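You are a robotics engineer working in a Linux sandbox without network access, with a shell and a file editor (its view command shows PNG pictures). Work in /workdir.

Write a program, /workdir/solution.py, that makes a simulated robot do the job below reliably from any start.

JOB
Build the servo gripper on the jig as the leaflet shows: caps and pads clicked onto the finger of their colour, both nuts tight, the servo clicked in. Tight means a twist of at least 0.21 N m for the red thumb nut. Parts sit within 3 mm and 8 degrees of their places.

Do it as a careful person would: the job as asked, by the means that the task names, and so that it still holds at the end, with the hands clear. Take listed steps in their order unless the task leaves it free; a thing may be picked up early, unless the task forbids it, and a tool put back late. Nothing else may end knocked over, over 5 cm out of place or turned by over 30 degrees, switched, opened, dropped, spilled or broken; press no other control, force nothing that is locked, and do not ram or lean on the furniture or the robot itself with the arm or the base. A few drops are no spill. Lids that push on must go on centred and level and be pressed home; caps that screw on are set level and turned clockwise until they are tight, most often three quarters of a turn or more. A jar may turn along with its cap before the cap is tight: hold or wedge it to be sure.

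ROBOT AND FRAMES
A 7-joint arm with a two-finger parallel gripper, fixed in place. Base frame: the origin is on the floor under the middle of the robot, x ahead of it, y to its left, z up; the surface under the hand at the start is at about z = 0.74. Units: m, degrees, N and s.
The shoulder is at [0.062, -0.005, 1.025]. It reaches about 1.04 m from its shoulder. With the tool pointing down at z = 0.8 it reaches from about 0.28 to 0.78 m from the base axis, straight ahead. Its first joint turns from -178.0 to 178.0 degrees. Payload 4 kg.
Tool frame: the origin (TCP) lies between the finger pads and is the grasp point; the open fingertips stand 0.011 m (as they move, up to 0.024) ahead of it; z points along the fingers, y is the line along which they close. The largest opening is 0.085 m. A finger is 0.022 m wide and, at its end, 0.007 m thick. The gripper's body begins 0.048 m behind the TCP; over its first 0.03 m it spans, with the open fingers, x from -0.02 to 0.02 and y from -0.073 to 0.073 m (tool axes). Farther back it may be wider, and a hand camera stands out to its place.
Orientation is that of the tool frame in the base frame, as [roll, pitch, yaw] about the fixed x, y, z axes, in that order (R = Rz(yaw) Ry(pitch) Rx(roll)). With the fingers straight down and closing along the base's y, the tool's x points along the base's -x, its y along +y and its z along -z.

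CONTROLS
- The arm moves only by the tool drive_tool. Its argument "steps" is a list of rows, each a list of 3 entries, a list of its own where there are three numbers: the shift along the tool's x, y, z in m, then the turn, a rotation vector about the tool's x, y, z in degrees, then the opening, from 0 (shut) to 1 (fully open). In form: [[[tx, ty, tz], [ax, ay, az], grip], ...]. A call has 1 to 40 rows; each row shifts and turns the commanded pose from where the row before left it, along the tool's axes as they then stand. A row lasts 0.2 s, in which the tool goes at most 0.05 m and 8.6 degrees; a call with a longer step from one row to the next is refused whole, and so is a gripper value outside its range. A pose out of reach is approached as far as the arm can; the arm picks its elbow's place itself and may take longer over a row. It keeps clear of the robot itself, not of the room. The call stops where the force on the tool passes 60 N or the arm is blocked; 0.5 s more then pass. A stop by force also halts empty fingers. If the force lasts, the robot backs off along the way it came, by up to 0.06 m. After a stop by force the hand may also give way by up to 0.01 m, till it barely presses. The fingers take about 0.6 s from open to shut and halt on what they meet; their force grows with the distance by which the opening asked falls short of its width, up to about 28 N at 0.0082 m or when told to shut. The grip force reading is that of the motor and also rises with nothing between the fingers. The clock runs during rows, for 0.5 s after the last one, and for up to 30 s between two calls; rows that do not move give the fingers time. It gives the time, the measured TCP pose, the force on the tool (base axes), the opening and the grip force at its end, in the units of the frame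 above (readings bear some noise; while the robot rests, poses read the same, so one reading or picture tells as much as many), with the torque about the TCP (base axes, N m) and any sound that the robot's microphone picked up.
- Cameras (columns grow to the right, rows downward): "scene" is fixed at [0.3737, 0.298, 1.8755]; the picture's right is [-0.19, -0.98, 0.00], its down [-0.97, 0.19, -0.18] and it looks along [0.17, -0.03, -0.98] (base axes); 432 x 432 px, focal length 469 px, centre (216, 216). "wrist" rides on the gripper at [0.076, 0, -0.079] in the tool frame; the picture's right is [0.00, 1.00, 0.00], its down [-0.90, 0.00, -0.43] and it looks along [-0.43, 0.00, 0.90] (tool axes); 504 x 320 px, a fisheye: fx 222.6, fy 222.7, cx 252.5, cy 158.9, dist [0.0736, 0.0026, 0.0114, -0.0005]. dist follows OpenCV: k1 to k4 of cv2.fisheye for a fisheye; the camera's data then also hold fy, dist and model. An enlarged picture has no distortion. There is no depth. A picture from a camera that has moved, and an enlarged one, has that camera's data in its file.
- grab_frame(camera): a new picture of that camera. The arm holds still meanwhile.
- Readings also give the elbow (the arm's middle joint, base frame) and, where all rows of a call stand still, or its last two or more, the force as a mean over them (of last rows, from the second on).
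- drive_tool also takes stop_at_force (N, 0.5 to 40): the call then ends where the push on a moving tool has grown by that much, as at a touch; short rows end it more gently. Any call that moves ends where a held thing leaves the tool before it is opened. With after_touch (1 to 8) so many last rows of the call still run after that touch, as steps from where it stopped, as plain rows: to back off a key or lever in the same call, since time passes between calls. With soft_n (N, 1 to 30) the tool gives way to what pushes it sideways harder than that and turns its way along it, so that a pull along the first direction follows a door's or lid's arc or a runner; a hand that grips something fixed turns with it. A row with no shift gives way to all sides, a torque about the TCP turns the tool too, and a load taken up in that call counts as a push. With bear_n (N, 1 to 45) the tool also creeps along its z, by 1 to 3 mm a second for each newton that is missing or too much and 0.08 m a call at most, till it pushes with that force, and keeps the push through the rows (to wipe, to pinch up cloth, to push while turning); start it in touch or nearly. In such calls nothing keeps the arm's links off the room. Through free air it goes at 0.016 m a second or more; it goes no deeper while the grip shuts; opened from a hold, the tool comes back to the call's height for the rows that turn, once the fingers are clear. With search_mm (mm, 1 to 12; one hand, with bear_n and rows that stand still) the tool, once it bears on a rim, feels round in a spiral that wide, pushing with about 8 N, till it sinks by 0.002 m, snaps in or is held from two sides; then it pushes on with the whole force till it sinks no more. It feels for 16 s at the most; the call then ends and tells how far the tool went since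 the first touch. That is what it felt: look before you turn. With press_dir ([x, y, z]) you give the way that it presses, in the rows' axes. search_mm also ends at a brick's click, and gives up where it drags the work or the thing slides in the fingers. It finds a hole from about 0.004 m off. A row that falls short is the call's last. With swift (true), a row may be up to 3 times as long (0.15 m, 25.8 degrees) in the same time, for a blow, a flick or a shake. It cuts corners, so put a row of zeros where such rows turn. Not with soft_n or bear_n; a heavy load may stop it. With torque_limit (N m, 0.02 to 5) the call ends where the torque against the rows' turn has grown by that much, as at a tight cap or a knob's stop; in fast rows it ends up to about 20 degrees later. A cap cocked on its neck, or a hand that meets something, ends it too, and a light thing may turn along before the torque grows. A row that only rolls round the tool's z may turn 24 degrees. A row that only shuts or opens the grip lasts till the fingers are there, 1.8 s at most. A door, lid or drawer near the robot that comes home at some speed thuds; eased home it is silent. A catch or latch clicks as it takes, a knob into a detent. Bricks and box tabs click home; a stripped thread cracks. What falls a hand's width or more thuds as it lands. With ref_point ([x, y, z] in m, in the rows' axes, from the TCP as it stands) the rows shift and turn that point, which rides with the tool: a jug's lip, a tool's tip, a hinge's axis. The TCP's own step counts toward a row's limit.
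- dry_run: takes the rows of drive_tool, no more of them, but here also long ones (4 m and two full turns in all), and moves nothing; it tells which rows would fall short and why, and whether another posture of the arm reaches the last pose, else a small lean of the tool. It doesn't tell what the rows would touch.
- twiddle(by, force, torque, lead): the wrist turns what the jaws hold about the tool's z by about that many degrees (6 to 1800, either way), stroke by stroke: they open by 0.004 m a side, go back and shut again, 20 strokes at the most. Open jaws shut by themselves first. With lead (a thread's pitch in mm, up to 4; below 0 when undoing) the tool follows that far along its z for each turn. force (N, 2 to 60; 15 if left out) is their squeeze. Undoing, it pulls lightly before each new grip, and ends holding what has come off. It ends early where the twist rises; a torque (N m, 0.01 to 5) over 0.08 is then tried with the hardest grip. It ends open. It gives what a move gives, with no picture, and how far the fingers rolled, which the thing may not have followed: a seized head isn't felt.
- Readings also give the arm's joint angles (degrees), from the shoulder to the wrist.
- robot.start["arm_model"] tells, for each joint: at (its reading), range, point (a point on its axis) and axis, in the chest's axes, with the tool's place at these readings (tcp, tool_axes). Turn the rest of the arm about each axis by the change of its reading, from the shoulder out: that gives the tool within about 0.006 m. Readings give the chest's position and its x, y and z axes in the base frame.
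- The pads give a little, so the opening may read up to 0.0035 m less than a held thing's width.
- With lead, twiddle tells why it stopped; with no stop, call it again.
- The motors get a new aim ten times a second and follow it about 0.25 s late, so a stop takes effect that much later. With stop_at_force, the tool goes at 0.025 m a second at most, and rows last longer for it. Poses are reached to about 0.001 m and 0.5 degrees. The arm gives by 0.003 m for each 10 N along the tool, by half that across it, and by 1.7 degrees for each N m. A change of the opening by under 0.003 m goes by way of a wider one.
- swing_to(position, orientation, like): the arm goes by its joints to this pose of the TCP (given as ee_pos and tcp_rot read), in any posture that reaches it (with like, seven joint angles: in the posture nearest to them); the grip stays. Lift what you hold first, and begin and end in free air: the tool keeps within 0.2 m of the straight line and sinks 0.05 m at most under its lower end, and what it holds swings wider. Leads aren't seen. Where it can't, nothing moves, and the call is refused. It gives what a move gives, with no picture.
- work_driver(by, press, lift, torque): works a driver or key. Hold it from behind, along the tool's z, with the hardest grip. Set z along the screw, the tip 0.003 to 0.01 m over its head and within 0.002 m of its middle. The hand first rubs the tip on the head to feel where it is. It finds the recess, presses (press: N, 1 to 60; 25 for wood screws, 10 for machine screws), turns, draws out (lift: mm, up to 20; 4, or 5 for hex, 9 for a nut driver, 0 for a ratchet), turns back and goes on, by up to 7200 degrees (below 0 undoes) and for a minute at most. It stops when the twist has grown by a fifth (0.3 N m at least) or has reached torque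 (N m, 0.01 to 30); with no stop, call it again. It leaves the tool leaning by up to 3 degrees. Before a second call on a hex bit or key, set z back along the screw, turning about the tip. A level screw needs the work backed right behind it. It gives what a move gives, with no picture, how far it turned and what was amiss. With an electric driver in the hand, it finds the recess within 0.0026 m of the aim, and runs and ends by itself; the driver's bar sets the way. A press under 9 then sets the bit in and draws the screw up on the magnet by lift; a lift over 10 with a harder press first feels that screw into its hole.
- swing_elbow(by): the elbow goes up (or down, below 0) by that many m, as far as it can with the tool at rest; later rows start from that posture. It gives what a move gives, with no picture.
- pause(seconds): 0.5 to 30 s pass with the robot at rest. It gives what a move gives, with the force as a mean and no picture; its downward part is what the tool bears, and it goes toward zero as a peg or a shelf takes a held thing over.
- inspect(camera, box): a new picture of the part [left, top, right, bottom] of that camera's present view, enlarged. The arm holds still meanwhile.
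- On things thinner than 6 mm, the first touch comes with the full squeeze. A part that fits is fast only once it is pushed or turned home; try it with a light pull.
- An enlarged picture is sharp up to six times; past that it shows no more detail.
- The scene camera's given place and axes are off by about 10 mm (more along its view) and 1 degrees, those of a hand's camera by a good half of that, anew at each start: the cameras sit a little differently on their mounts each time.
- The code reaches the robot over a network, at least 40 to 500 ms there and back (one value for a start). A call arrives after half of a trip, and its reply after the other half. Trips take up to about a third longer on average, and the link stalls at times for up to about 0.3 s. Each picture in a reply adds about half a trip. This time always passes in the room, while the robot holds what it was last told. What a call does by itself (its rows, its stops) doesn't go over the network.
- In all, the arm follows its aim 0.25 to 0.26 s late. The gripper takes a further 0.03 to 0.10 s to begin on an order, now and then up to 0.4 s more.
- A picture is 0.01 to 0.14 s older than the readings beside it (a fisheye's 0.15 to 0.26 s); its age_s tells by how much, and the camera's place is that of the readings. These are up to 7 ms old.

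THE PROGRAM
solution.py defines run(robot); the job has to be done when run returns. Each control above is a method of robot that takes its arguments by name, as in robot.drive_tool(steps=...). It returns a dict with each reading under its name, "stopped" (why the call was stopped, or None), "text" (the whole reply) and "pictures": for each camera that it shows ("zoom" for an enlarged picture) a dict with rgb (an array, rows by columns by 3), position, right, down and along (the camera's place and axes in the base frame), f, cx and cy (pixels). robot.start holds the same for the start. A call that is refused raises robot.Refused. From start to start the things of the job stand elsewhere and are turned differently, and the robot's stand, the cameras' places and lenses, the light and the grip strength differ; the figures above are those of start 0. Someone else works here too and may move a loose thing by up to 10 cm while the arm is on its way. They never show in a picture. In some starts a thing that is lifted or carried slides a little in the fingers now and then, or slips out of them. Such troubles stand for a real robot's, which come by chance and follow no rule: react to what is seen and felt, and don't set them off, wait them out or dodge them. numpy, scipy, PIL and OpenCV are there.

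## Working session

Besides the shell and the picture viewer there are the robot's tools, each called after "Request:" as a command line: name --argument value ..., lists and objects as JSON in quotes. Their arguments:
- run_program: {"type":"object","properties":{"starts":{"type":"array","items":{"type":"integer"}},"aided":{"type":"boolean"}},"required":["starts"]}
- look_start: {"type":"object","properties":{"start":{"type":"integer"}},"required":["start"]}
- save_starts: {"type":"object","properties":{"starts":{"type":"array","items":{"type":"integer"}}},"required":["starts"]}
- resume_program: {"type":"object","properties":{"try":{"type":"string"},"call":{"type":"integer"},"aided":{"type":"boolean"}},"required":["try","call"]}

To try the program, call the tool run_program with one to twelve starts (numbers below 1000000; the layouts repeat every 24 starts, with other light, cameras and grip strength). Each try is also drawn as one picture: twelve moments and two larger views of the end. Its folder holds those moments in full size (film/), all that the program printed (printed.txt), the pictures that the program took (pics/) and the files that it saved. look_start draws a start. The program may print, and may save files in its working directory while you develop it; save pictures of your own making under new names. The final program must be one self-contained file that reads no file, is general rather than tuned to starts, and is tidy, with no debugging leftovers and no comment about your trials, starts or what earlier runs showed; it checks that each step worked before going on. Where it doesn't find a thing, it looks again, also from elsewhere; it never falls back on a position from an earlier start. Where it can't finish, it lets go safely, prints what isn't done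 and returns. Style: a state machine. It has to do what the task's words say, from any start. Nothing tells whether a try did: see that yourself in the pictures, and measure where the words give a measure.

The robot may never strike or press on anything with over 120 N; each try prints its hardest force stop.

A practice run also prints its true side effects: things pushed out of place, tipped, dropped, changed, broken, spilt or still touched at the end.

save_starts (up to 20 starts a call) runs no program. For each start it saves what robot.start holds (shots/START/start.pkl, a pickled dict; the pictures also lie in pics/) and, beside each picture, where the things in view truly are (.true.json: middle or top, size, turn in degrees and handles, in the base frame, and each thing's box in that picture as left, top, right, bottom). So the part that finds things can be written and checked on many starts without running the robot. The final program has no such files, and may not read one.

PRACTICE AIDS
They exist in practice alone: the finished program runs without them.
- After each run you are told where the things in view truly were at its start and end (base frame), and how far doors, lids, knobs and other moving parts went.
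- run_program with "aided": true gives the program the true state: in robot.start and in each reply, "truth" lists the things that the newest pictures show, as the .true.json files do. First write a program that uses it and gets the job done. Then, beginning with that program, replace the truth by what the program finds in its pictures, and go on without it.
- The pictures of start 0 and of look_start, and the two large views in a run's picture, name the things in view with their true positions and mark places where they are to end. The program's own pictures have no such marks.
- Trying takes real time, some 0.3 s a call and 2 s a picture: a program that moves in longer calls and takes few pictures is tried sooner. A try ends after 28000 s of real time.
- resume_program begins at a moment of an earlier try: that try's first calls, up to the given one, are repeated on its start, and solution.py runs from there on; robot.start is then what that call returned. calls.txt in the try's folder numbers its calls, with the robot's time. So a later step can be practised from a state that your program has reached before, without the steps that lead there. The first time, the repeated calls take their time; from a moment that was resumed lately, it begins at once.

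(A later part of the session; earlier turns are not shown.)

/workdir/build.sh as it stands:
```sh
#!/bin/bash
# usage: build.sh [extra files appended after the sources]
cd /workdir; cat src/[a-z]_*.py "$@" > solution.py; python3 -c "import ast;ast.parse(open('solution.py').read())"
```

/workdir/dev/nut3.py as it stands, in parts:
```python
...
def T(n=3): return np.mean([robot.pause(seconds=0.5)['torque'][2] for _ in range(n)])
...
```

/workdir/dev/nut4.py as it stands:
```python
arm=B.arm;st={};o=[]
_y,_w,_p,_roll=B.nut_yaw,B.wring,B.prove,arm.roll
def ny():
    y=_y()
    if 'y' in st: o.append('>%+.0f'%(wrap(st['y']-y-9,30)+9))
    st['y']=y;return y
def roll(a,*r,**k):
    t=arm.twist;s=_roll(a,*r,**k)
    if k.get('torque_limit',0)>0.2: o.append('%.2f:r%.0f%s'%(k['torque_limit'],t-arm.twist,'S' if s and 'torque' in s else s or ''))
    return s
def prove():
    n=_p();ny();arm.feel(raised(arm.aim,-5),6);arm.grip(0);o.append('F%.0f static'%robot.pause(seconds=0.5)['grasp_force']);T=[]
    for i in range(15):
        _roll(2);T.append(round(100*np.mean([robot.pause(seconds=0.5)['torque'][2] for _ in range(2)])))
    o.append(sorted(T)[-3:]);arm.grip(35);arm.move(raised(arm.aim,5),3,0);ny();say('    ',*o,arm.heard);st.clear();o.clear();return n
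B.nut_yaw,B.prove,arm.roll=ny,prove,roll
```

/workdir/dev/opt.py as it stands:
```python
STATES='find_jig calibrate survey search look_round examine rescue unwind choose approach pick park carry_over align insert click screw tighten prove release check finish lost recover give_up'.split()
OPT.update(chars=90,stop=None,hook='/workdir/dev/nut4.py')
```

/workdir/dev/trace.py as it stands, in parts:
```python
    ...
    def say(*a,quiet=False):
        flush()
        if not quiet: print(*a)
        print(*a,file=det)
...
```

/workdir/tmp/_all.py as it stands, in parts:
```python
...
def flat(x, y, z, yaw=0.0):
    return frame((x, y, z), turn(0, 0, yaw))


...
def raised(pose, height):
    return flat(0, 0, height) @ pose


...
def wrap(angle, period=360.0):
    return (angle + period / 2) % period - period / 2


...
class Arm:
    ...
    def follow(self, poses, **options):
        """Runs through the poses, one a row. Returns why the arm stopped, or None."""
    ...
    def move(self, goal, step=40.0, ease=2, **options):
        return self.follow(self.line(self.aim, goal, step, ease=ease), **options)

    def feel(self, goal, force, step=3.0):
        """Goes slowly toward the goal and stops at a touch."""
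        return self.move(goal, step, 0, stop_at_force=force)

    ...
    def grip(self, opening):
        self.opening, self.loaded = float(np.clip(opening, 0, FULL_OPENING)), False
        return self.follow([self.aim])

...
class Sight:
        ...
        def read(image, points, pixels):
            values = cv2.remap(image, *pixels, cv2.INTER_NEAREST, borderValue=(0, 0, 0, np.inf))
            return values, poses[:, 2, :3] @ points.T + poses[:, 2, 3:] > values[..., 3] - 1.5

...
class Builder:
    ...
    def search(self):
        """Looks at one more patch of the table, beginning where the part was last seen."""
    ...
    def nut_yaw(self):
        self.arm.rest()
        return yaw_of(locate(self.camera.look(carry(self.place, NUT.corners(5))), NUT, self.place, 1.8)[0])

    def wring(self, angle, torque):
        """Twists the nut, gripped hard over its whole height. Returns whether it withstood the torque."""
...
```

```bash
cd /workdir && sed -n 85,200p src/c_arm.py; grep -n "def way" -B2 -A50 src/h_plan.py; grep -n "def lift_needed" -A16 src/h_plan.py
```

```text
        self.note(robot.start)
        self.aim = self.pose

    def note(self, reply):
        rotation = Rotation.from_euler("xyz", reply["tcp_rot"], degrees=True).as_matrix()
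        self.pose = frame(1000 * np.array(reply["ee_pos"]), rotation)
        self.force = np.array(reply["ft_force"])
        self.gap = 1000 * reply["finger_gap"]
        self.joints = np.array(reply["joint angles"])
        self.heard += "".join(line for line in reply["text"].splitlines() if line.startswith("heard"))
        if self.loaded and (self.gap < 3 or "left the tool" in reply["text"]):
            self.loaded, self.aim = False, self.pose
            raise Dropped("the part left the fingers")
        return reply

    @property
    def twist(self):
        return self.joints[6] + wrap(self.model.twist(self.aim) - self.joints[6])

    @property
    def wound_up(self):
        return abs(self.joints[2]) > 45 or abs(self.joints[4]) > 80 or self.joints[5] < 0

    def call(self, control, **arguments):
        """Runs a control that moves the tool by itself."""
        reply = self.note(getattr(self.robot, control)(**arguments))
        self.aim = self.pose
        return reply

    def rest(self, seconds=0.5):
        self.note(self.robot.pause(seconds=seconds))

    def swing(self, pose):
        """Goes through free air to the pose, in a posture with the elbow up."""
        posture = self.model.posture(pose)
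        if posture is None:
            return False
        angles = Rotation.from_matrix(pose[:3, :3]).as_euler("xyz", degrees=True)
        try:
            reply = self.call("swing_to", position=(pose[:3, 3] / 1000).tolist(), orientation=angles.tolist(),
                              like=posture.tolist())
        except self.robot.Refused:
            return False
        if reply["stopped"] or np.linalg.norm(self.pose[:3, 3] - pose[:3, 3]) > 3:
            return False
        self.aim = pose
        return True

    def line(self, start, goal, step=40.0, angle=8.0, ease=0):
        """Poses from start to goal; the hand turns the way that keeps its last joint in range."""
        twist = self.twist + wrap(self.model.twist(start) - self.twist)
        end = twist + wrap(self.model.twist(goal) - twist)
        if abs(end) > 195 and abs(end - twist) > 20:
            end = wrap(end)
        spin = end - twist + wrap(self.model.azimuth(goal[:3, 3]) - self.model.azimuth(start[:3, 3]))
        bend = turn_of(start[:3, :3].T @ turn(0, 0, -spin) @ goal[:3, :3])
        shift = goal[:3, 3] - start[:3, 3]
        rows = max(np.linalg.norm(shift) / step, np.hypot(spin, 1.2 * np.linalg.norm(bend)) / angle, 1e-3)
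        slowing = 0.5 ** np.arange(1, ease + 1)
        speeds = np.r_[np.ones(int(np.ceil(max(0, rows - slowing.sum())))), slowing]
        return [frame(start[:3, 3] + s * shift, turn(0, 0, s * spin) @ start[:3, :3] @ turn(*s * bend))
                for s in np.cumsum(speeds) / speeds.sum()]

    def follow(self, poses, **options):
        """Runs through the poses, one a row. Returns why the arm stopped, or None."""
        for first in range(0, len(poses), 40):
            part = [self.aim] + poses[first:first + 40]
            steps = [inverse(a) @ b for a, b in zip(part, part[1:])]
            rows = [[(s[:3, 3] / 1000).tolist(), turn_of(s).tolist(), self.opening / FULL_OPENING] for s in steps]
            reply = self.note(self.robot.drive_tool(steps=rows, **options))
            stopped = reply["stopped"] or ("out of reach" if "out of reach" in reply["text"] else None)
            self.aim = self.pose if stopped or "bear_n" in options else part[-1]
            if stopped:
                return stopped
        return None

    def move(self, goal, step=40.0, ease=2, **options):
        return self.follow(self.line(self.aim, goal, step, ease=ease), **options)

    def feel(self, goal, force, step=3.0):
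        """Goes slowly toward the goal and stops at a touch."""
        return self.move(goal, step, 0, stop_at_force=force)

    def trim(self, goal, tolerance):
        """In free air near the goal: takes out what the measured pose still lacks."""
        for gain in (0.7, 0.5, 0.5, 0.4):
            lack = inverse(self.pose) @ goal
            shift, angles = lack[:3, 3], turn_of(lack)
            if max(np.linalg.norm(shift * (1, 1, 0.5)), 1.5 * np.linalg.norm(angles)) < tolerance:
                return
            self.aim = goal @ inverse(nudge(gain * np.r_[shift, angles]))
            self.move(goal, 1.5, 0)

    def roll(self, angle, sink=0.0, rate=23.0, **options):
        """Turns the tool about its own axis, clockwise seen from behind, while it sinks along it."""
        shares = np.linspace(0, 1, 1 + int(np.ceil(abs(angle) / rate)))[1:]
        return self.follow([self.aim @ flat(0, 0, share * sink, share * angle) for share in shares], **options)

    def grip(self, opening):
        self.opening, self.loaded = float(np.clip(opening, 0, FULL_OPENING)), False
        return self.follow([self.aim])
291-        return (terrain[self.bench.indices(points)] + 8 - points[:, 2]).max()
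292-
293:    def way(self, arm, goal, load=None):
294-        """Poses that lead to the goal round the arm's base and over what is in the way. load: a part and its grip."""
295-        points = hand_points(arm.opening if load is None else arm.gap)
296-        if load:
297-            points = np.vstack([points, carry(load[1], load[0].skin[:600, :3])])
298-        options = []
299-        for reach in (2, 1):
300-            terrain = self.bench.terrain(reach)
301-            for pull in (0, 90, 180):
302-                poses = [arm.aim] + self.bowed(arm.aim, arm.line(arm.aim, goal, 30, 7, ease=2), pull)
303-                needed = ndimage.maximum_filter1d([max(0, self.lift_needed(terrain, p, points)) for p in poses], 3)
304-                rows = np.arange(len(poses))
305-                lifts = (needed - 12 * np.abs(rows - rows[:, None])).max(1)
306-                poses = [raised(pose, lift) for pose, lift in zip(poses, lifts)]
307-                astray = sum(not self.model.in_span(pose) for pose in poses)
308-                options.append((pull + lifts.max() - 80 * reach + 300 * astray, poses))
309-        return min(options, key=lambda option: option[0])[1]
310-
311-    def bowed(self, start, poses, pull):
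312-        """Bends a straight way so that it keeps its distance from the arm's base, less pull in the middle."""
313-        axis = self.model.shoulder[:2]
314-        ends = [pose[:2, 3] - axis for pose in (start, poses[-1])]
315-        length = np.linalg.norm(ends[1] - ends[0])
316-        if length < 60:
317-            return poses
318-        bent = []
319-        for pose in poses:
320-            share = np.linalg.norm(pose[:2, 3] - start[:2, 3]) / length
321-            radius = self.model.radius(pose[:3, 3]) - min(pull, length / 3) * np.sin(np.pi * share)
322-            least = min(330, (1 - share) * np.linalg.norm(ends[0]) + share * np.linalg.norm(ends[1]))
323-            place = axis + max(radius, least) * direction(self.model.azimuth(pose[:3, 3]))
324-            bent.append(frame((*place, pose[2, 3]), pose[:3, :3]))
325-        return bent
288:    def lift_needed(self, terrain, pose, points):
289-        """How much higher the tool has to be for points that ride with it to pass over the terrain."""
290-        points = carry(pose, points)
291-        return (terrain[self.bench.indices(points)] + 8 - points[:, 2]).max()
292-
293-    def way(self, arm, goal, load=None):
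294-        """Poses that lead to the goal round the arm's base and over what is in the way. load: a part and its grip."""
295-        points = hand_points(arm.opening if load is None else arm.gap)
296-        if load:
297-            points = np.vstack([points, carry(load[1], load[0].skin[:600, :3])])
298-        options = []
299-        for reach in (2, 1):
300-            terrain = self.bench.terrain(reach)
301-            for pull in (0, 90, 180):
302-                poses = [arm.aim] + self.bowed(arm.aim, arm.line(arm.aim, goal, 30, 7, ease=2), pull)
303-                needed = ndimage.maximum_filter1d([max(0, self.lift_needed(terrain, p, points)) for p in poses], 3)
304-                rows = np.arange(len(poses))
```

View /workdir/runs/035_start123/film.png

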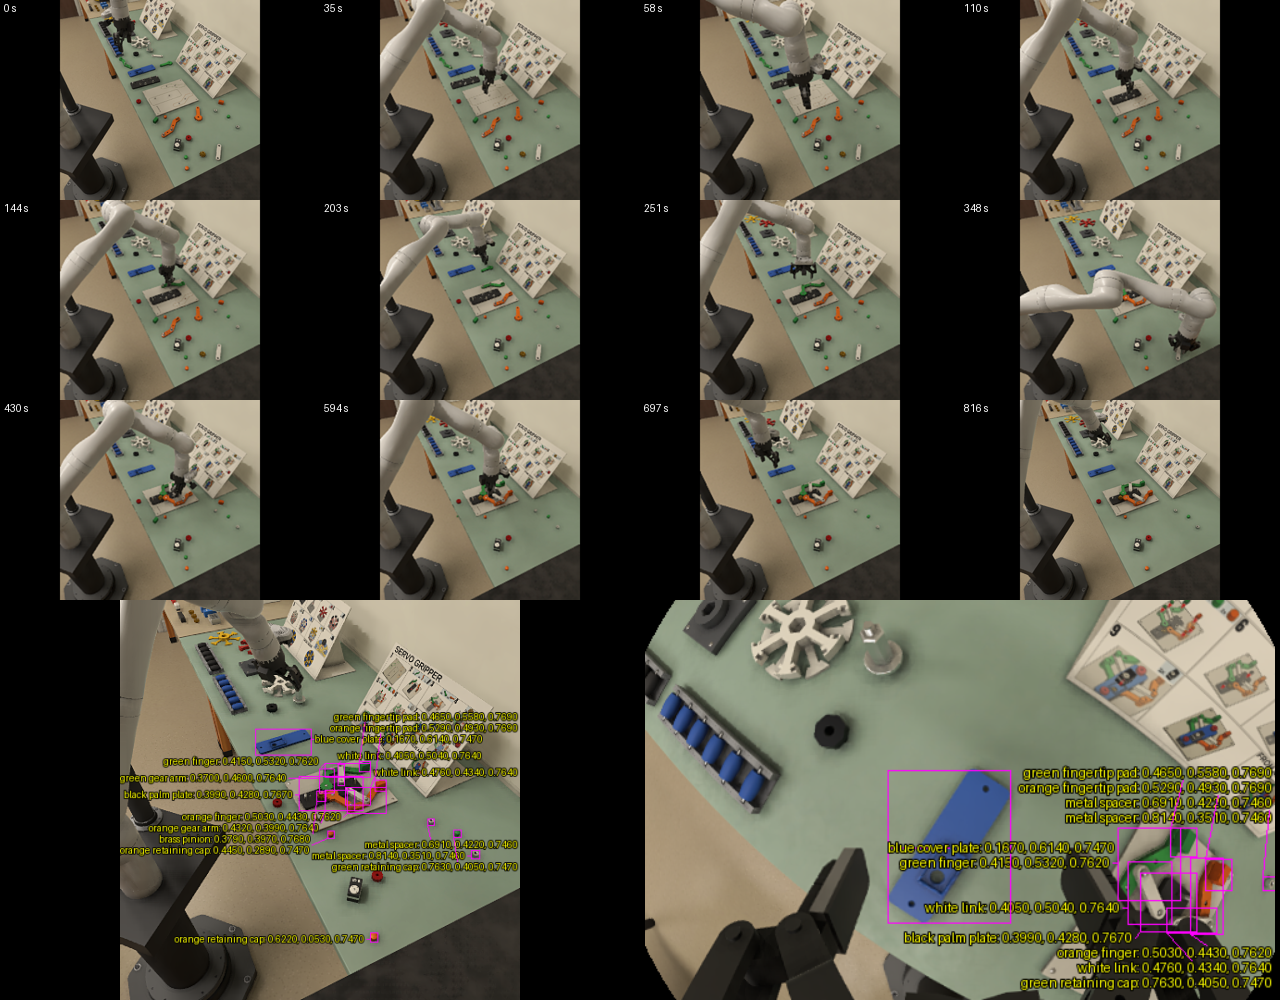

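```bash
cd /workdir && python3 - <<'E'
import glob,re,collections
rows=[]
for f in sorted(glob.glob('runs/*/detail.txt')):
    L=open(f).read().split('\n');step=state=None
    for i,l in enumerate(L):
        m=re.match(r'== \d+ (.*) call',l)
        if m: step=m.group(1)
        if re.match(r'  [a-z_]+',l) and not l.startswith('   '): state=l.split()[0]
        if 'left the tool' in l:
            rest=[]
            for x in L[i+1:]:
                if x.startswith('== ') or 'left the tool' in x or x.startswith('  pick'): break
                rest.append(x)
            fit=[x for x in rest if re.match(r'\s+fit\d',x) and float(re.search(r'score (\S+)',x).group(1))>0.25]
            thud=any('thud' in x for x in [l]+rest[:6])
            rows.append((f.split('/')[1],step,state,re.search(r' (d\d+|\w+) F\[',l).group(1),re.search(r'row (\d+)',l).group(1) if 'row' in l else '',re.search(r'tilt (\d+) at (\S+ \S+ \S+)',fit[0]).groups() if fit else None,'THUD' if thud else ''))
for r in rows: print(*r)
print(len(rows),len(glob.glob('runs/*/detail.txt')))
E
```

```text
012_start2 link carry_over d23 17 None 
013_start1 thumb nut carry_over d25 8 None 
013_start1 thumb nut lost d3 1 None 
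013_start5 servo carry_over d16 16 None 
014_start1 orange finger lost d1 1 None 
014_start1 green gear arm park d13 8 None 
014_start1 link lost d1 1 None 
014_start1 orange pad park d33 1 None 
014_start10 pinion park d21 11 None 
014_start10 pinion carry_over d8 1 None 
014_start10 orange cap park d6 6 None 
014_start2 green cap lost d1 1 None 
014_start7 orange finger lost d1 1 None 
014_start8 green pad lost d1 1 None 
014_start8 orange pad park d28 26 None 
015_start25 green finger carry_over d15 15 ('0', '-145 54 -1') 
015_start25 thumb nut carry_over d13 9 ('90', '226 72 6') 
015_start30 green finger carry_over d14 12 ('0', '-86 81 7') 
015_start31 orange pad carry_over d7 7 ('90', '125 145 -0') 
015_start31 orange pad lost d1 1 ('0', '193 115 2') 
015_start31 cover carry_over d12 8 ('0', '-172 -48 -3') 
015_start31 servo lost d1 1 ('0', '291 197 10') 
018_start24 orange cap park d14 1 ('180', '42 76 7') 
018_start24 spacer park d16 7 ('90', '191 359 -0') 
018_start33 spacer pick d1 1 ('0', '36 79 6') 
018_start33 spacer pick d1 1 ('0', '35 70 6') 
018_start34 spacer pick d1 1 ('0', '41 78 7') 
019_start25 palm pick d4 4 ('0', '-187 -11 -2') 
019_start25 link carry_over d21 16 ('0', '121 116 -3') 
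019_start33 orange cap park d4 3 ('0', '153 16 -1') 
019_start35 spacer pick d4 4 ('90', '48 25 8') 
020_start24 link pick d1 1 None 
020_start24 link pick d4 4 ('0', '118 26 -3') 
020_start25 link pick d1 1 None 
020_start25 link pick d1 1 None 
020_start25 link pick d1 1 None 
020_start25 spacer pick d1 1 ('0', '48 86 6') 
020_start25 spacer pick d1 1 ('0', '49 84 6') 
020_start33 spacer pick d1 1 ('0', '49 83 6') 
020_start33 spacer pick d1 1 ('0', '51 81 6') 
020_start33 spacer pick d1 1 ('0', '50 82 6') 
020_start33 spacer park d8 1 ('1', '315 150 -1') 
020_start35 spacer pick d1 1 ('0', '41 78 6') 
020_start35 spacer pick d1 1 ('0', '37 76 6') 
023_start55 palm carry_over d9 8 ('11', '-119 -48 3') 
023_start55 thumb nut carry_over d14 8 ('0', '263 94 1') 
023_start55 thumb nut carry_over d18 11 ('0', '272 18 1') 
023_start79 spacer carry_over d14 14 ('0', '39 33 6') 
035_start120 green cap park d10 10 ('91', '169 140 -0') 
035_start120 thumb nut carry_over d18 12 ('180', '177 -80 -1') 
035_start121 cover carry_over d14 8 ('0', '-155 -13 -4') 
035_start121 thumb nut lost d1 1 ('0', '6 214 1') 
035_start123 green cap carry_over d21 14 None THUD
035_start126 link lost d1 1 ('0', '242 68 -3') 
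035_start126 link carry_over d10 8 ('0', '189 64 -3') 
035_start126 spacer carry_over d13 11 ('0', '131 -12 -2') 
035_start139 pinion carry_over d12 10 ('0', '161 -37 -2') 
035_start139 green cap carry_over d12 8 ('90', '140 69 -0') 
58 97
```

```bash
cd /workdir && cat dev/nut3.py dev/nut2.py; cat > dev/nut5.py <<'E'
arm=B.arm;o=[];mode={}
_roll=arm.roll
def roll(a,*r,**k):
    if k.get('torque_limit',0)>0.2 and mode:
        if mode['m']=='step':
            poses=[arm.aim@flat(0,0,0,3*(i//3+1)) for i in range(3*int(a/3))]
            return arm.follow(poses,**k)
        k['rate']=mode['m']
    return _roll(a,*r,**k)
def static():
    arm.feel(raised(arm.aim,-5),6);arm.grip(0);o.append('F%.0f static'%robot.pause(seconds=0.5)['grasp_force']);T=[]
    for i in range(15):
        _roll(2);T.append(round(100*np.mean([robot.pause(seconds=0.5)['torque'][2] for _ in range(2)])))
    o.append(sorted(T)[-3:]);arm.grip(35);arm.move(raised(arm.aim,5),3,0)
def tighten():
    turned,yaw=0,B.nut_yaw()
    cyc=[(2,78),(6,180),('step',39),(23,180)] if len(B.todo)%2 else [(6,180),('step',39),(2,78),(23,180)]
    for m,a in [(23,18),(23,180),(23,180)]+3*cyc:
        mode['m']=m;s=B.wring(a,0.6);mode.clear()
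        before,yaw=yaw,B.nut_yaw();d=wrap(before-yaw-9,30)+9;turned+=d
        o.append(f'{m}:{d:+.0f}'+'S'*s)
        if turned>58: break
    o.append(f'={turned:.0f}');static();o.append('%+.0f'%(wrap(yaw-B.nut_yaw()-9,30)+9));say('    ',*o,arm.heard);o.clear()
    return B.release
B.tighten,arm.roll=tighten,roll
E
sed -i "s|^OPT.update.*|OPT.update(chars=90,stop=None,only=[0,14,15,16,17,18],hook='/workdir/dev/nut5.py')|" dev/opt.py && ./build.sh dev/trace.py
```

```text
arm=B.arm;S={}
def nut():
    r=robot.inspect(camera='wrist',box=[210,150,295,260]);p=B.place[:2,3]/1e3
    t=[t for t in r['truth'] if 'nut' in t['name'] and np.linalg.norm(p-t['centre'][:2])<0.02]
    if not t: return -99
    t=t[0]
    if 'y' not in S: S.update(y=t['yaw'],a=0)
    S['a']-=wrap(t['yaw']-S['y']+100)-100;S['y']=t['yaw'];return S['a']
def centre(dz=0): arm.move(raised(B.planner.tool_at(flat(*B.place[:3,3]),B.grasp.hold,tool_yaw(arm.aim)+90),dz),3,0)
def back(to=60): centre();arm.roll(30*round((arm.joints[6]-to)/30) or 30)
def T(n=3): return np.mean([robot.pause(seconds=0.5)['torque'][2] for _ in range(n)])
def free(w=35): arm.grip(w);return '%.0f'%nut()
def slow(dz,n):
    back(60);centre(dz);arm.grip(0);o=[]
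    for i in range(n):
        arm.roll(4);o.append('%.0f:%.0f'%(nut(),100*T(3)))
    say('    slow',dz,*o,'open',free())
def fast(dz,lims,rate=23):
    o=[]
    for lim in lims:
        back(120);centre(dz);arm.grip(0);q=arm.joints[6];s=arm.roll(230,rate=rate,torque_limit=lim)
        o.append('%.2f:r%.0f%s>%s'%(lim,q-arm.joints[6],'S' if s else '',free()))
    say('    fast',dz,rate,*o)
def tighten():
    S.clear();centre();nut();arm.grip(0);say('    F',robot.pause(seconds=0.5)['grasp_force']);arm.grip(35)
    if len(B.todo)==2:
        slow(-5,14);fast(-5,(0.25,0.3,0.35,0.4));slow(-5,5)
    else:
        fast(0,(0.2,0.25,0.3));fast(-2.5,(0.25,0.3));fast(-5,(0.25,0.3),8);fast(-5,(0.3,0.35))
    centre()
    return B.release
B.tighten=tighten
arm=B.arm;st={'p':None,'a':0}
def centre(dz=0): arm.move(raised(B.planner.tool_at(flat(*B.place[:3,3]),B.grasp.hold,tool_yaw(arm.aim)+90),dz),3,0)
def ang():
    v=B.camera.look(carry(B.place,NUT.corners(5)));p0=B.place if st['p'] is None else st['p']
    p,s=locate(v,NUT,p0,1.8)
    if st['p'] is not None: st['a']-=wrap(yaw_of(p)-yaw_of(p0),30)
    st['p']=flat(*B.place[:3,3],yaw_of(p));return st['a']
def free():
    arm.grip(40);arm.rest();return '%.1f'%ang()
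def back(to=60): arm.roll(30*round((arm.joints[6]-to)/30) or 30)
def tighten():
    centre();o=[free()];arm.grip(0);F=robot.pause(seconds=0.5)['grasp_force']
    for i in range(3): arm.roll(-9);arm.rest();ang()
    for i in range(20):
        arm.roll(3);T=np.mean([robot.pause(seconds=0.5)['torque'][2] for _ in range(3)]);o.append('%.0f:%.0f'%(ang(),100*T))
    say('    F',F,' '.join(o),'open',free());o=[]
    for i in range(4):
        back(20);centre();r=arm.call('twiddle',by=150,force=15,torque=0.3,lead=1);arm.opening=arm.gap;o.append(free()+('R' if r['stopped'] else ''))
    say('    twiddle',*o);o=[]
    for i in range(2):
        back(120);centre();arm.grip(0);arm.roll(230);o.append(free())
    say('    fast',*o);o=[]
    for i in range(2):
        back(120);centre(-5);arm.grip(0);arm.roll(230);o.append(free())
    say('    deep fast',*o);o=[]
    for i in range(3):
        back(120);centre()
        rows=[[[0,0,0],[0,0,7],g] for _ in range(8) for g in (0.45,0,0)]
        arm.call('drive_tool',steps=rows);o.append(free())
    say('    hammer',*o)
    return B.release
B.tighten=tighten
```

Request:
run_program --starts '[120,121,122,126,128,139]'

```text
start 120: the program ran to its end; ended at 1035 s after 572 calls; force stops 0; side effects: none; picture: runs/036_start120/film.png
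truly, at the start (base frame, m): black palm plate middle [0.524, 0.331, 0.759], turned -77.0 degrees; orange finger middle [0.503, -0.002, 0.754], turned -93.0 degrees; orange gear arm middle [0.719, 0.017, 0.745], turned 7.0 degrees; white link middle [0.65, -0.092, 0.745], turned -99.0 degrees; green finger middle [0.612, 0.562, 0.754], turned -94.0 degrees; green gear arm middle [0.73, 0.422, 0.745], turned -143.0 degrees; white link middle [0.79, 0.548, 0.745], turned 115.0 degrees; brass pinion middle [0.535, -0.205, 0.749], turned -95.0 degrees; blue cover plate middle [0.565, 0.437, 0.747], turned -85.0 degrees; metal spacer middle [0.732, -0.114, 0.746], turned -107.0 degrees; metal spacer middle [0.61, -0.031, 0.746], turned -174.0 degrees; orange retaining cap middle [0.628, 0.017, 0.747], turned 168.0 degrees; orange retaining cap middle [0.451, -0.105, 0.747], turned 32.0 degrees; orange fingertip pad middle [0.464, 0.25, 0.75], turned -45.0 degrees; green retaining cap middle [0.427, -0.149, 0.747], turned 113.0 degrees; green retaining cap middle [0.829, -0.115, 0.747], turned 62.0 degrees
truly, at the end (base frame, m): black palm plate middle [0.585, 0.17, 0.767], turned -90.0 degrees; orange finger middle [0.498, -0.058, 0.754], turned -109.0 degrees; orange gear arm middle [0.719, 0.017, 0.745], turned 7.0 degrees; white link middle [0.65, -0.092, 0.745], turned -99.0 degrees; green finger middle [0.612, 0.562, 0.754], turned -94.0 degrees; green gear arm middle [0.73, 0.422, 0.745], turned -143.0 degrees; white link middle [0.79, 0.548, 0.745], turned 115.0 degrees; brass pinion middle [0.535, -0.205, 0.749], turned -95.0 degrees; blue cover plate middle [0.585, 0.17, 0.777], turned -90.0 degrees; orange retaining cap middle [0.628, 0.017, 0.747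], turned 168.0 degrees; orange retaining cap middle [0.451, -0.105, 0.747], turned 32.0 degrees; orange fingertip pad middle [0.464, 0.25, 0.75], turned -45.0 degrees; green retaining cap middle [0.427, -0.149, 0.747], turned 113.0 degrees; green retaining cap middle [0.829, -0.115, 0.747], turned 62.0 degrees; green fingertip pad middle [0.722, -0.2, 0.75], turned -100.0 degrees; red thumb nut middle [0.505, 0.17, 0.786], turned 103.0 degrees
    find_jig calibrate survey
    14 palm @37: insert
    15 spacer @57: insert
   #89 159s d17 F[-0.6 0.7 0.5] Tz -0.01 g0.1 at[731 -115 797] q7 -42 stopped in row 2: the held thing left the tool; the commanded pose is now the measured one
   #112 202s d17 F[0.4 0.0 -0.8] Tz -0.01 g0.1 at[505 172 824] q7 -7 stopped in row 17: the held thing left the tool; the commanded pose is now the measured on
    16 spacer @80: lost <1.37 0d z0> lost <0.85 1d z8> rescue park <1.37 0d z0> insert
    17 cover @165: insert
     23:+18 23:+20 23:+6 6:+8 step:+1 2:+8 =60 F28 static [28, 29, 29] +1 
    18 thumb nut @186: insert screw
     23:+18 23:+9 23:+20 2:+1 6:+0 step:+1 23:+0 2:+1 6:+2 step:+0 23:-0 2:+1 6:+19 =72 F28 static [15, 16, 20] -0 
    19 thumb nut @315: unwind insert screw
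The gripper is built.
    20 end @509: finish
END done 20 calls 510 pics 67 real 1133

start 121: the program ran to its end; ended at 917 s after 550 calls; force stops 0; side effects: none; picture: runs/036_start121/film.png
truly, at the start (base frame, m): black palm plate middle [0.225, 0.515, 0.759], turned -47.0 degrees; orange finger middle [0.444, 0.187, 0.754], turned -45.0 degrees; orange gear arm middle [0.52, 0.311, 0.745], turned -63.0 degrees; white link middle [0.647, 0.371, 0.745], turned 101.0 degrees; green finger middle [0.067, 0.655, 0.754], turned -43.0 degrees; green gear arm middle [0.348, 0.681, 0.745], turned -153.0 degrees; white link middle [0.304, 0.805, 0.745], turned 146.0 degrees; brass pinion middle [0.599, 0.153, 0.749], turned 61.0 degrees; blue cover plate middle [0.14, 0.591, 0.747], turned -56.0 degrees; metal spacer middle [0.417, 0.277, 0.746], turned -51.0 degrees; orange retaining cap middle [0.745, 0.242, 0.747], turned 88.0 degrees; orange retaining cap middle [0.654, 0.115, 0.747], turned -90.0 degrees; orange fingertip pad middle [0.234, 0.317, 0.75], turned -111.0 degrees; green retaining cap middle [0.396, 0.232, 0.747], turned -109.0 degrees; green retaining cap middle [0.542, 0.178, 0.747], turned 143.0 degrees; green fingertip pad middle [0.515, 0.141, 0.75], turned -19.0 degrees
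truly, at the end (base frame, m): black palm plate middle [0.364, 0.392, 0.767], turned -45.0 degrees; orange finger middle [0.444, 0.187, 0.754], turned -45.0 degrees; orange gear arm middle [0.52, 0.311, 0.745], turned -63.0 degrees; white link middle [0.647, 0.371, 0.745], turned 101.0 degrees; green finger middle [0.067, 0.655, 0.754], turned -43.0 degrees; green gear arm middle [0.348, 0.681, 0.745], turned -153.0 degrees; white link middle [0.304, 0.805, 0.745], turned 146.0 degrees; brass pinion middle [0.599, 0.153, 0.749], turned 61.0 degrees; blue cover plate middle [0.364, 0.392, 0.777], turned -46.0 degrees; orange retaining cap middle [0.745, 0.242, 0.747], turned 88.0 degrees; orange retaining cap middle [0.654, 0.115, 0.747], turned -90.0 degrees; orange fingertip pad middle [0.234, 0.317, 0.75], turned -111.0 degrees; green retaining cap middle [0.396, 0.232, 0.747], turned -109.0 degrees; green retaining cap middle [0.542, 0.178, 0.747], turned 143.0 degrees; green fingertip pad middle [0.515, 0.141, 0.75], turned -19.0 degrees; red thumb nut middle [0.421, 0.448, 0.786], turned 102.0 degrees
    find_jig calibrate survey
    14 palm @37: insert
    15 spacer @58: insert
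    16 spacer @81: insert
   #129 209s d14 F[1.5 0.1 -0.1] Tz 0.00 g0.1 at[342 407 814] q7 -12 stopped in row 12: the held thing left the tool; the commanded pose is now the measured on
    17 cover @119: lost <1.59 0d z-0> insert
     23:+17 23:+19 23:+23 =60 F23 static [29, 30, 30] +2 
    18 thumb nut @167: insert insert screw
     23:+12 23:-6 23:+16 2:+1 6:+0 step:+0 23:+9 2:+1 6:+0 step:+0 23:-0 2:+1 6:+0 step:+0 23:+5 =41 F23 static [14, 15, 20] +0 
    19 thumb nut @277: unwind insert screw
The gripper is built.
    20 end @487: finish
END done 20 calls 488 pics 62 real 1071

start 122: the program ran to its end; ended at 1013 s after 528 calls; force stops 0; side effects: none; picture: runs/036_start122/film.png
truly, at the start (base frame, m): black palm plate middle [0.372, 0.352, 0.759], turned -38.0 degrees; orange finger middle [0.585, 0.048, 0.754], turned -63.0 degrees; orange gear arm middle [0.711, 0.19, 0.745], turned -45.0 degrees; white link middle [0.94, 0.107, 0.745], turned 11.0 degrees; green finger middle [0.2, 0.503, 0.754], turned 163.0 degrees; green gear arm middle [0.482, 0.469, 0.745], turned -78.0 degrees; white link middle [0.457, 0.66, 0.745], turned -8.0 degrees; brass pinion middle [0.738, 0.079, 0.749], turned 136.0 degrees; blue cover plate middle [0.328, 0.468, 0.747], turned -42.0 degrees; orange retaining cap middle [0.719, 0.029, 0.747], turned -90.0 degrees; orange retaining cap middle [0.818, 0.019, 0.747], turned -92.0 degrees; orange fingertip pad middle [0.792, 0.144, 0.75], turned -153.0 degrees; green retaining cap middle [0.641, -0.015, 0.747], turned 39.0 degrees; green retaining cap middle [0.623, -0.092, 0.747], turned -62.0 degrees; green fingertip pad middle [0.764, -0.05, 0.75], turned -130.0 degrees; red thumb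 nut middle [0.455, 0.102, 0.748], turned 65.0 degrees
truly, at the end (base frame, m): black palm plate middle [0.506, 0.251, 0.767], turned -45.0 degrees; orange finger middle [0.585, 0.048, 0.754], turned -63.0 degrees; orange gear arm middle [0.711, 0.19, 0.745], turned -45.0 degrees; white link middle [0.94, 0.107, 0.745], turned 11.0 degrees; green finger middle [0.2, 0.503, 0.754], turned 163.0 degrees; green gear arm middle [0.482, 0.469, 0.745], turned -78.0 degrees; white link middle [0.457, 0.66, 0.745], turned -8.0 degrees; brass pinion middle [0.738, 0.079, 0.749], turned 136.0 degrees; blue cover plate middle [0.506, 0.251, 0.777], turned -46.0 degrees; orange retaining cap middle [0.719, 0.029, 0.747], turned -90.0 degrees; orange retaining cap middle [0.818, 0.019, 0.747], turned -92.0 degrees; orange fingertip pad middle [0.792, 0.144, 0.75], turned -153.0 degrees; green retaining cap middle [0.641, -0.015, 0.747], turned 39.0 degrees; green retaining cap middle [0.623, -0.092, 0.747], turned -62.0 degrees; green fingertip pad middle [0.764, -0.05, 0.75], turned -130.0 degrees; red thumb nut middle [0.563, 0.307, 0.786], turned 27.0 degrees
    find_jig calibrate survey
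    14 palm @37: insert
    15 spacer @58: insert
    16 spacer @78: park insert
   #123 232s d4 F[-0.1 -0.2 -0.5] Tz 0.05 g0.1 rel[0.5 0.4 -30.4 0.1 0.0 0.3] q7 -16 stopped in row 4: the held thing left the tool; the commanded pose is now the measured one
    17 cover @114: lost <1.55 0d z0> insert
     23:+16 23:+20 23:+17 6:+19 =72 F28 static [26, 30, 33] +1 
    18 thumb nut @161: insert screw
     23:+16 23:+10 23:+1 2:+2 6:+1 step:+2 23:+21 2:+1 6:+1 step:+0 23:+5 =61 F29 static [20, 23, 30] +1 
    19 thumb nut @272: park insert screw
The gripper is built.
    20 end @465: finish
END done 20 calls 466 pics 57 real 1103

start 126: the program ran to its end; ended at 916 s after 564 calls; force stops 0; side effects: none; picture: runs/036_start126/film.png
truly, at the start (base frame, m): black palm plate middle [0.309, 0.35, 0.759], turned -39.0 degrees; orange finger middle [0.479, 0.118, 0.754], turned -83.0 degrees; orange gear arm middle [0.723, 0.247, 0.745], turned -30.0 degrees; white link middle [0.853, 0.13, 0.745], turned -132.0 degrees; green finger middle [0.179, 0.517, 0.754], turned 25.0 degrees; green gear arm middle [0.419, 0.519, 0.745], turned -9.0 degrees; white link middle [0.369, 0.636, 0.745], turned 103.0 degrees; brass pinion middle [0.698, 0.067, 0.749], turned 99.0 degrees; blue cover plate middle [0.261, 0.422, 0.747], turned -47.0 degrees; metal spacer middle [0.834, 0.04, 0.746], turned 120.0 degrees; orange retaining cap middle [0.575, 0.18, 0.747], turned 124.0 degrees; orange retaining cap middle [0.791, 0.077, 0.747], turned 128.0 degrees; orange fingertip pad middle [0.634, -0.078, 0.75], turned 57.0 degrees; green retaining cap middle [0.329, 0.233, 0.747], turned -128.0 degrees; green retaining cap middle [0.71, 0.122, 0.747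], turned -175.0 degrees; green fingertip pad middle [0.571, 0.052, 0.75], turned 46.0 degrees
truly, at the end (base frame, m): black palm plate middle [0.47, 0.286, 0.767], turned -45.0 degrees; orange finger middle [0.479, 0.118, 0.754], turned -83.0 degrees; orange gear arm middle [0.723, 0.247, 0.745], turned -30.0 degrees; white link middle [0.853, 0.13, 0.745], turned -132.0 degrees; green finger middle [0.179, 0.517, 0.754], turned 25.0 degrees; green gear arm middle [0.419, 0.519, 0.745], turned -9.0 degrees; white link middle [0.369, 0.636, 0.745], turned 103.0 degrees; brass pinion middle [0.698, 0.067, 0.749], turned 99.0 degrees; blue cover plate middle [0.47, 0.286, 0.777], turned -46.0 degrees; orange retaining cap middle [0.575, 0.18, 0.747], turned 124.0 degrees; orange retaining cap middle [0.791, 0.077, 0.747], turned 128.0 degrees; orange fingertip pad middle [0.634, -0.078, 0.75], turned 57.0 degrees; green retaining cap middle [0.329, 0.233, 0.747], turned -128.0 degrees; green retaining cap middle [0.71, 0.122, 0.747], turned -175.0 degrees; green fingertip pad middle [0.571, 0.052, 0.75], turned 46.0 degrees; red thumb nut middle [0.413, 0.23, 0.786], turned 127.0 degrees
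    find_jig calibrate survey
    14 palm @37: insert
    15 spacer @56: insert
   #86 136s d11 F[0.1 0.3 0.4] Tz -0.01 g0.0 at[657 157 800] q7 3 stopped in row 11: the held thing left the tool; the commanded pose is now the measured on
    16 spacer @76: park lost <1.10 0d z0> insert
    17 cover @119: insert
     23:+16 23:+7 23:+21 6:+1 step:-0 2:+1 23:+16 =62 F24 static [28, 32, 32] +1 
    18 thumb nut @140: insert screw
     23:+16 23:+22 23:+5 2:+1 6:+1 step:+1 23:+2 2:+1 6:+1 step:+1 23:+1 2:+1 6:+0 step:+1 23:+9 =61 F24 static [20, 22, 24] +1 
    19 thumb nut @278: unwind park insert screw
The gripper is built.
    20 end @501: finish
END done 20 calls 502 pics 63 real 1037

start 128: the program ran to its end; ended at 908 s after 554 calls; force stops 0; side effects: none; picture: runs/036_start128/film.png
truly, at the start (base frame, m): black palm plate middle [0.272, 0.386, 0.759], turned -41.0 degrees; orange finger middle [0.496, 0.157, 0.754], turned -52.0 degrees; orange gear arm middle [0.668, 0.318, 0.745], turned -3.0 degrees; white link middle [0.649, -0.086, 0.745], turned 109.0 degrees; green finger middle [0.134, 0.547, 0.754], turned 111.0 degrees; green gear arm middle [0.369, 0.547, 0.745], turned 148.0 degrees; white link middle [0.329, 0.659, 0.745], turned -94.0 degrees; brass pinion middle [0.631, 0.155, 0.749], turned -139.0 degrees; blue cover plate middle [0.207, 0.473, 0.747], turned -49.0 degrees; metal spacer middle [0.561, 0.249, 0.746], turned 125.0 degrees; orange retaining cap middle [0.396, 0.151, 0.747], turned -175.0 degrees; orange retaining cap middle [0.823, 0.079, 0.747], turned 75.0 degrees; orange fingertip pad middle [0.721, 0.218, 0.75], turned 93.0 degrees; green retaining cap middle [0.608, 0.098, 0.747],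 turned 65.0 degrees; green retaining cap middle [0.603, 0.263, 0.747], turned 104.0 degrees; green fingertip pad middle [0.67, 0.0, 0.75], turned 153.0 degrees
truly, at the end (base frame, m): black palm plate middle [0.435, 0.322, 0.767], turned -45.0 degrees; orange finger middle [0.496, 0.157, 0.754], turned -52.0 degrees; orange gear arm middle [0.668, 0.318, 0.745], turned -3.0 degrees; white link middle [0.649, -0.086, 0.745], turned 109.0 degrees; green finger middle [0.134, 0.547, 0.754], turned 111.0 degrees; green gear arm middle [0.369, 0.547, 0.745], turned 148.0 degrees; white link middle [0.329, 0.659, 0.745], turned -94.0 degrees; brass pinion middle [0.631, 0.155, 0.749], turned -139.0 degrees; blue cover plate middle [0.435, 0.322, 0.777], turned -45.0 degrees; orange retaining cap middle [0.396, 0.151, 0.747], turned -175.0 degrees; orange retaining cap middle [0.823, 0.079, 0.747], turned 75.0 degrees; orange fingertip pad middle [0.721, 0.218, 0.75], turned 93.0 degrees; green retaining cap middle [0.608, 0.098, 0.747], turned 65.0 degrees; green retaining cap middle [0.603, 0.263, 0.747], turned 104.0 degrees; green fingertip pad middle [0.67, 0.0, 0.75], turned 153.0 degrees; red thumb nut middle [0.492, 0.378, 0.786], turned 162.0 degrees
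    find_jig calibrate survey
    14 palm @37: insert
    15 spacer @61: insert
    16 spacer @80: insert
    17 cover @100: insert
     23:+13 23:+11 23:+1 6:+1 step:+1 2:+2 23:+17 6:+6 step:+0 2:+0 23:+1 6:+0 step:+0 2:+1 23:-0 =54 F24 static [26, 29, 32] +1 
    18 thumb nut @122: insert screw
     23:+17 23:-2 23:+5 2:+12 6:+16 step:+0 23:-0 2:+5 6:+11 =64 F23 static [15, 17, 19] +0 
    19 thumb nut @333: unwind insert screw
The gripper is built.
    20 end @491: finish
END done 20 calls 492 pics 59 real 1067

start 139: the program ran to its end; ended at 932 s after 488 calls; force stops 0; side effects: none; picture: runs/036_start139/film.png
truly, at the start (base frame, m): black palm plate middle [0.24, 0.487, 0.759], turned -45.0 degrees; orange finger middle [0.456, 0.262, 0.754], turned -45.0 degrees; orange gear arm middle [0.64, 0.422, 0.745], turned -34.0 degrees; white link middle [0.722, 0.277, 0.745], turned 45.0 degrees; green finger middle [0.076, 0.648, 0.754], turned 146.0 degrees; green gear arm middle [0.287, 0.644, 0.745], turned -51.0 degrees; white link middle [0.34, 0.841, 0.745], turned 82.0 degrees; brass pinion middle [0.486, 0.178, 0.749], turned -118.0 degrees; blue cover plate middle [0.165, 0.558, 0.747], turned -44.0 degrees; metal spacer middle [0.53, 0.238, 0.746], turned 30.0 degrees; metal spacer middle [0.588, 0.115, 0.746], turned 42.0 degrees; orange retaining cap middle [0.707, 0.138, 0.747], turned 141.0 degrees; orange retaining cap middle [0.67, 0.294, 0.747], turned 1.0 degrees; orange fingertip pad middle [0.273, 0.312, 0.75], turned -151.0 degrees; green retaining cap middle [0.533, 0.331, 0.747], turned 8.0 degrees; green retaining cap middle [0.756, 0.466, 0.747], turned -68.0 degrees
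truly, at the end (base frame, m): black palm plate middle [0.4, 0.428, 0.767], turned -45.0 degrees; orange finger middle [0.456, 0.262, 0.754], turned -45.0 degrees; orange gear arm middle [0.64, 0.422, 0.745], turned -34.0 degrees; white link middle [0.722, 0.277, 0.745], turned 45.0 degrees; green finger middle [0.076, 0.648, 0.754], turned 146.0 degrees; green gear arm middle [0.287, 0.644, 0.745], turned -51.0 degrees; white link middle [0.34, 0.841, 0.745], turned 82.0 degrees; brass pinion middle [0.486, 0.178, 0.749], turned -118.0 degrees; blue cover plate middle [0.4, 0.428, 0.777], turned -45.0 degrees; orange retaining cap middle [0.707, 0.138, 0.747], turned 141.0 degrees; orange retaining cap middle [0.67, 0.294, 0.747], turned 1.0 degrees; orange fingertip pad middle [0.273, 0.312, 0.75], turned -151.0 degrees; green retaining cap middle [0.533, 0.331, 0.747], turned 8.0 degrees; green retaining cap middle [0.756, 0.466, 0.747], turned -68.0 degrees; green fingertip pad middle [0.583, 0.343, 0.75], turned 29.0 degrees; red thumb nut middle [0.456, 0.485, 0.786], turned 60.0 degrees
    find_jig calibrate survey
    14 palm @37: insert
    15 spacer @61: insert insert
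    16 spacer @91: insert
    17 cover @114: insert
     23:+17 23:-2 23:+24 6:+8 step:+1 2:-0 23:+23 =70 F34 static [22, 26, 36] +1 
    18 thumb nut @133: insert screw
     23:+17 23:+7 23:-3 2:+1 6:+0 step:+0 23:+16 2:+0 6:+21 =60 F34 static [28, 41, 47] +1 
    19 thumb nut @268: unwind insert screw
The gripper is built.
    20 end @425: finish
END done 20 calls 426 pics 52 real 1133
```

```bash
cd /workdir && ./build.sh && cmp solution.py tmp/plain_v3.py && echo "plain restored"
```

```text
plain restored
```

```bash
cd /workdir && grep -hE '^\s+(slow|fast|F |twiddle|deep|hammer)' runs/02[4-9]_*/printed.txt | cut -c1-220 | head -90
```

```text
     slow F 22.0 T 8 8 11 13 14 19 11 18 9 7 5 8 11 13 g 27.2-28.0
     deep F 21.4 T 23 20 12 13 11 17 20 20 14 20 g 26.8-28.0
     slow F 32.8 T 10 8 10 15 19 24 28 36 22 17 17 13 5 10 g 27.0-27.9
     deep F 32.4 T 22 24 14 12 7 1 22 30 25 27 g 27.3-28.2
    F 21.8 0.0 -25:3 -22:2 -18:3 -15:5 -12:3 -10:0 -7:3 -4:4 -1:7 1:3 4:7 6:10 9:10 11:8 13:14 16:15 17:15 18:11 18:13 18:11 open 18.3
    twiddle 18.7R 20.1 20.9 21.1R
    fast 22.3 23.9
    deep fast 24.5 22.1
    hammer 22.5 22.5 22.5
    F 22.1 0.0 -24:-0 -21:0 -18:4 -15:3 -12:5 -9:2 -6:4 -3:7 -0:5 2:6 5:7 7:7 10:10 12:11 14:15 17:16 19:16 19:13 20:13 20:12 open 20.1
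    twiddle 21.1R 22.7 22.9R 23.9
    fast 24.9 25.9
    deep fast 24.9 36.6
    hammer 36.2 35.6 35.8
    F 36.2 0.0 -24:-1 -21:2 -18:3 -15:2 -12:2 -9:3 -6:4 -3:3 -0:5 3:6 6:8 9:9 12:8 15:13 18:11 20:16 23:15 25:17 27:19 30:20 open 29.7
    twiddle 32.0R 36.2R 36.0R 36.0R
    fast 37.9 39.5
    deep fast 40.0 49.5
    hammer 49.5 49.0 49.4
    F 31.8 0.0 -24:2 -21:3 -18:3 -15:2 -12:3 -9:3 -6:4 -3:-2 0:4 3:7 5:6 8:9 11:4 13:13 15:13 17:12 19:12 20:10 20:11 20:12 open 20.3
    twiddle 20.5R 21.3R 23.0R 23.7R
    fast 24.9 25.8
    deep fast 13.7 8.0
    hammer 8.0 7.6 7.4
    F 32.4 0.0 -24:-1 -21:0 -18:1 -15:3 -12:0 -9:3 -6:3 -3:6 -0:3 3:0 5:6 7:7 10:9 13:12 15:11 17:11 20:15 22:19 24:18 26:21 open 26.5
    twiddle 26.5R 26.4R 26.8R 26.8R
    fast 27.6 28.5
    deep fast 37.5 40.8
    hammer 41.2 40.7 40.7
    F 21.4 0.0 -23:2 -21:1 -18:-0 -14:2 -12:3 -8:4 -6:4 -2:4 0:3 3:3 6:4 8:8 11:8 13:11 15:12 17:11 17:11 17:7 17:9 17:7 open 17.5
    twiddle 18.6 19.3 20.0 20.6
    fast 20.9 21.1
    deep fast 25.6 27.6
    hammer 28.4 28.9 28.7
    F 22.3
    slow -5 -99:8 -99:6 -99:8 -99:11 -99:14 -99:10 -99:16 -99:15 -99:9 -99:13 -99:15 -99:10 -99:9 -99:6 open -99
    fast -5 23 0.25:r4S>-99 0.30:r3S>-99 0.35:r22S>-99 0.40:r161>-99
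    slow -5 -99:20 -99:14 -99:18 -99:9 -99:11 open -99
    F 22.0
    fast 0 23 0.20:r6S>-99 0.25:r6S>-99 0.30:r23S>-99
    fast -2.5 23 0.25:r20S>-99 0.30:r52S>-99
    fast -5 8 0.25:r4S>-99 0.30:r20S>-99
    fast -5 23 0.30:r3S>-99 0.35:r30S>-99
    F 22.2
    slow -5 -99:6 -99:6 -99:6 -99:10 -99:10 -99:13 -99:14 -99:14 -99:15 -99:8 -99:13 -99:-6 -99:5 -99:12 open -99
    fast -5 23 0.25:r2S>-99 0.30:r106S>-99 0.35:r161>-99 0.40:r158>-99
    slow -5 -99:19 -99:35 -99:22 -99:19 -99:12 open -99
    F 21.6
    fast 0 23 0.20:r7S>-99 0.25:r7S>-99 0.30:r23S>-99
    fast -2.5 23 0.25:r21S>-99 0.30:r2S>-99
    fast -5 8 0.25:r1S>-99 0.30:r27S>-99
    fast -5 23 0.30:r23S>-99 0.35:r22S>-99
    F 31.1
    slow -5 -99:6 -99:5 -99:9 -99:7 -99:12 -99:13 -99:13 -99:17 -99:20 -99:20 -99:19 -99:14 -99:12 -99:10 open -99
    fast -5 23 0.25:r8S>-99 0.30:r1S>-99 0.35:r2S>-99 0.40:r20S>-99
    slow -5 -99:20 -99:13 -99:12 -99:14 -99:12 open -99
    F 30.6
    fast 0 23 0.20:r8S>-99 0.25:r7S>-99 0.30:r6S>-99
    fast -2.5 23 0.25:r1S>-99 0.30:r14S>-99
    fast -5 8 0.25:r2S>-99 0.30:r2S>-99
    fast -5 23 0.30:r12S>-99 0.35:r21S>-99
    F 31.5
    slow -5 -99:4 -99:7 -99:6 -99:11 -99:12 -99:15 -99:12 -99:18 -99:13 -99:14 -99:12 -99:14 -99:5 -99:7 open -99
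    fast -5 23 0.25:r3S>-99 0.30:r3S>-99 0.35:r21S>-99 0.40:r22S>-99
    slow -5 -99:18 -99:9 -99:9 -99:3 -99:7 open -99
    F 32.3
    fast 0 23 0.20:r6S>-99 0.25:r8S>-99 0.30:r27S>-99
    fast -2.5 23 0.25:r2S>-99 0.30:r0S>-99
    fast -5 8 0.25:r24S>-99 0.30:r3S>-99
    fast -5 23 0.30:r2S>-99 0.35:r20S>-99
    F 32.9
    slow -5 -99:6 -99:7 -99:7 -99:15 -99:16 -99:20 -99:15 -99:16 -99:13 -99:12 -99:-3 -99:2 -99:2 -99:4 open -99
    fast -5 23 0.25:r7S>-99 0.30:r2S>-99 0.35:r18S>-99 0.40:r21S>-99
    slow -5 -99:19 -99:17 -99:16 -99:13 -99:10 open -99
    F 32.5
    fast 0 23 0.20:r6S>-99 0.25:r6S>-99 0.30:r5S>-99
    fast -2.5 23 0.25:r1S>-99 0.30:r2S>-99
    fast -5 8 0.25:r2S>-99 0.30:r20S>-99
    fast -5 23 0.30:r3S>-99 0.35:r18S>-99
    F 21.6
    slow -5 -99:5 -99:9 -99:6 -99:8 -99:14 -99:7 -99:9 -99:9 -99:10 -99:0 -99:10 -99:12 -99:12 -99:6 open -99
    fast -5 23 0.25:r22S>-99 0.30:r172>-99 0.35:r178>-99 0.40:r174>-99
    slow -5 -99:12 -99:4 -99:3 -99:13 -99:17 open -99
    F 22.3
    fast 0 23 0.20:r22S>7 0.25:r28S>12 0.30:r159>14
    fast -2.5 23 0.25:r9S>15 0.30:r20S>15
    fast -5 8 0.25:r26S>16 0.30:r31S>17
    fast -5 23 0.30:r22S>17 0.35:r130>24
```

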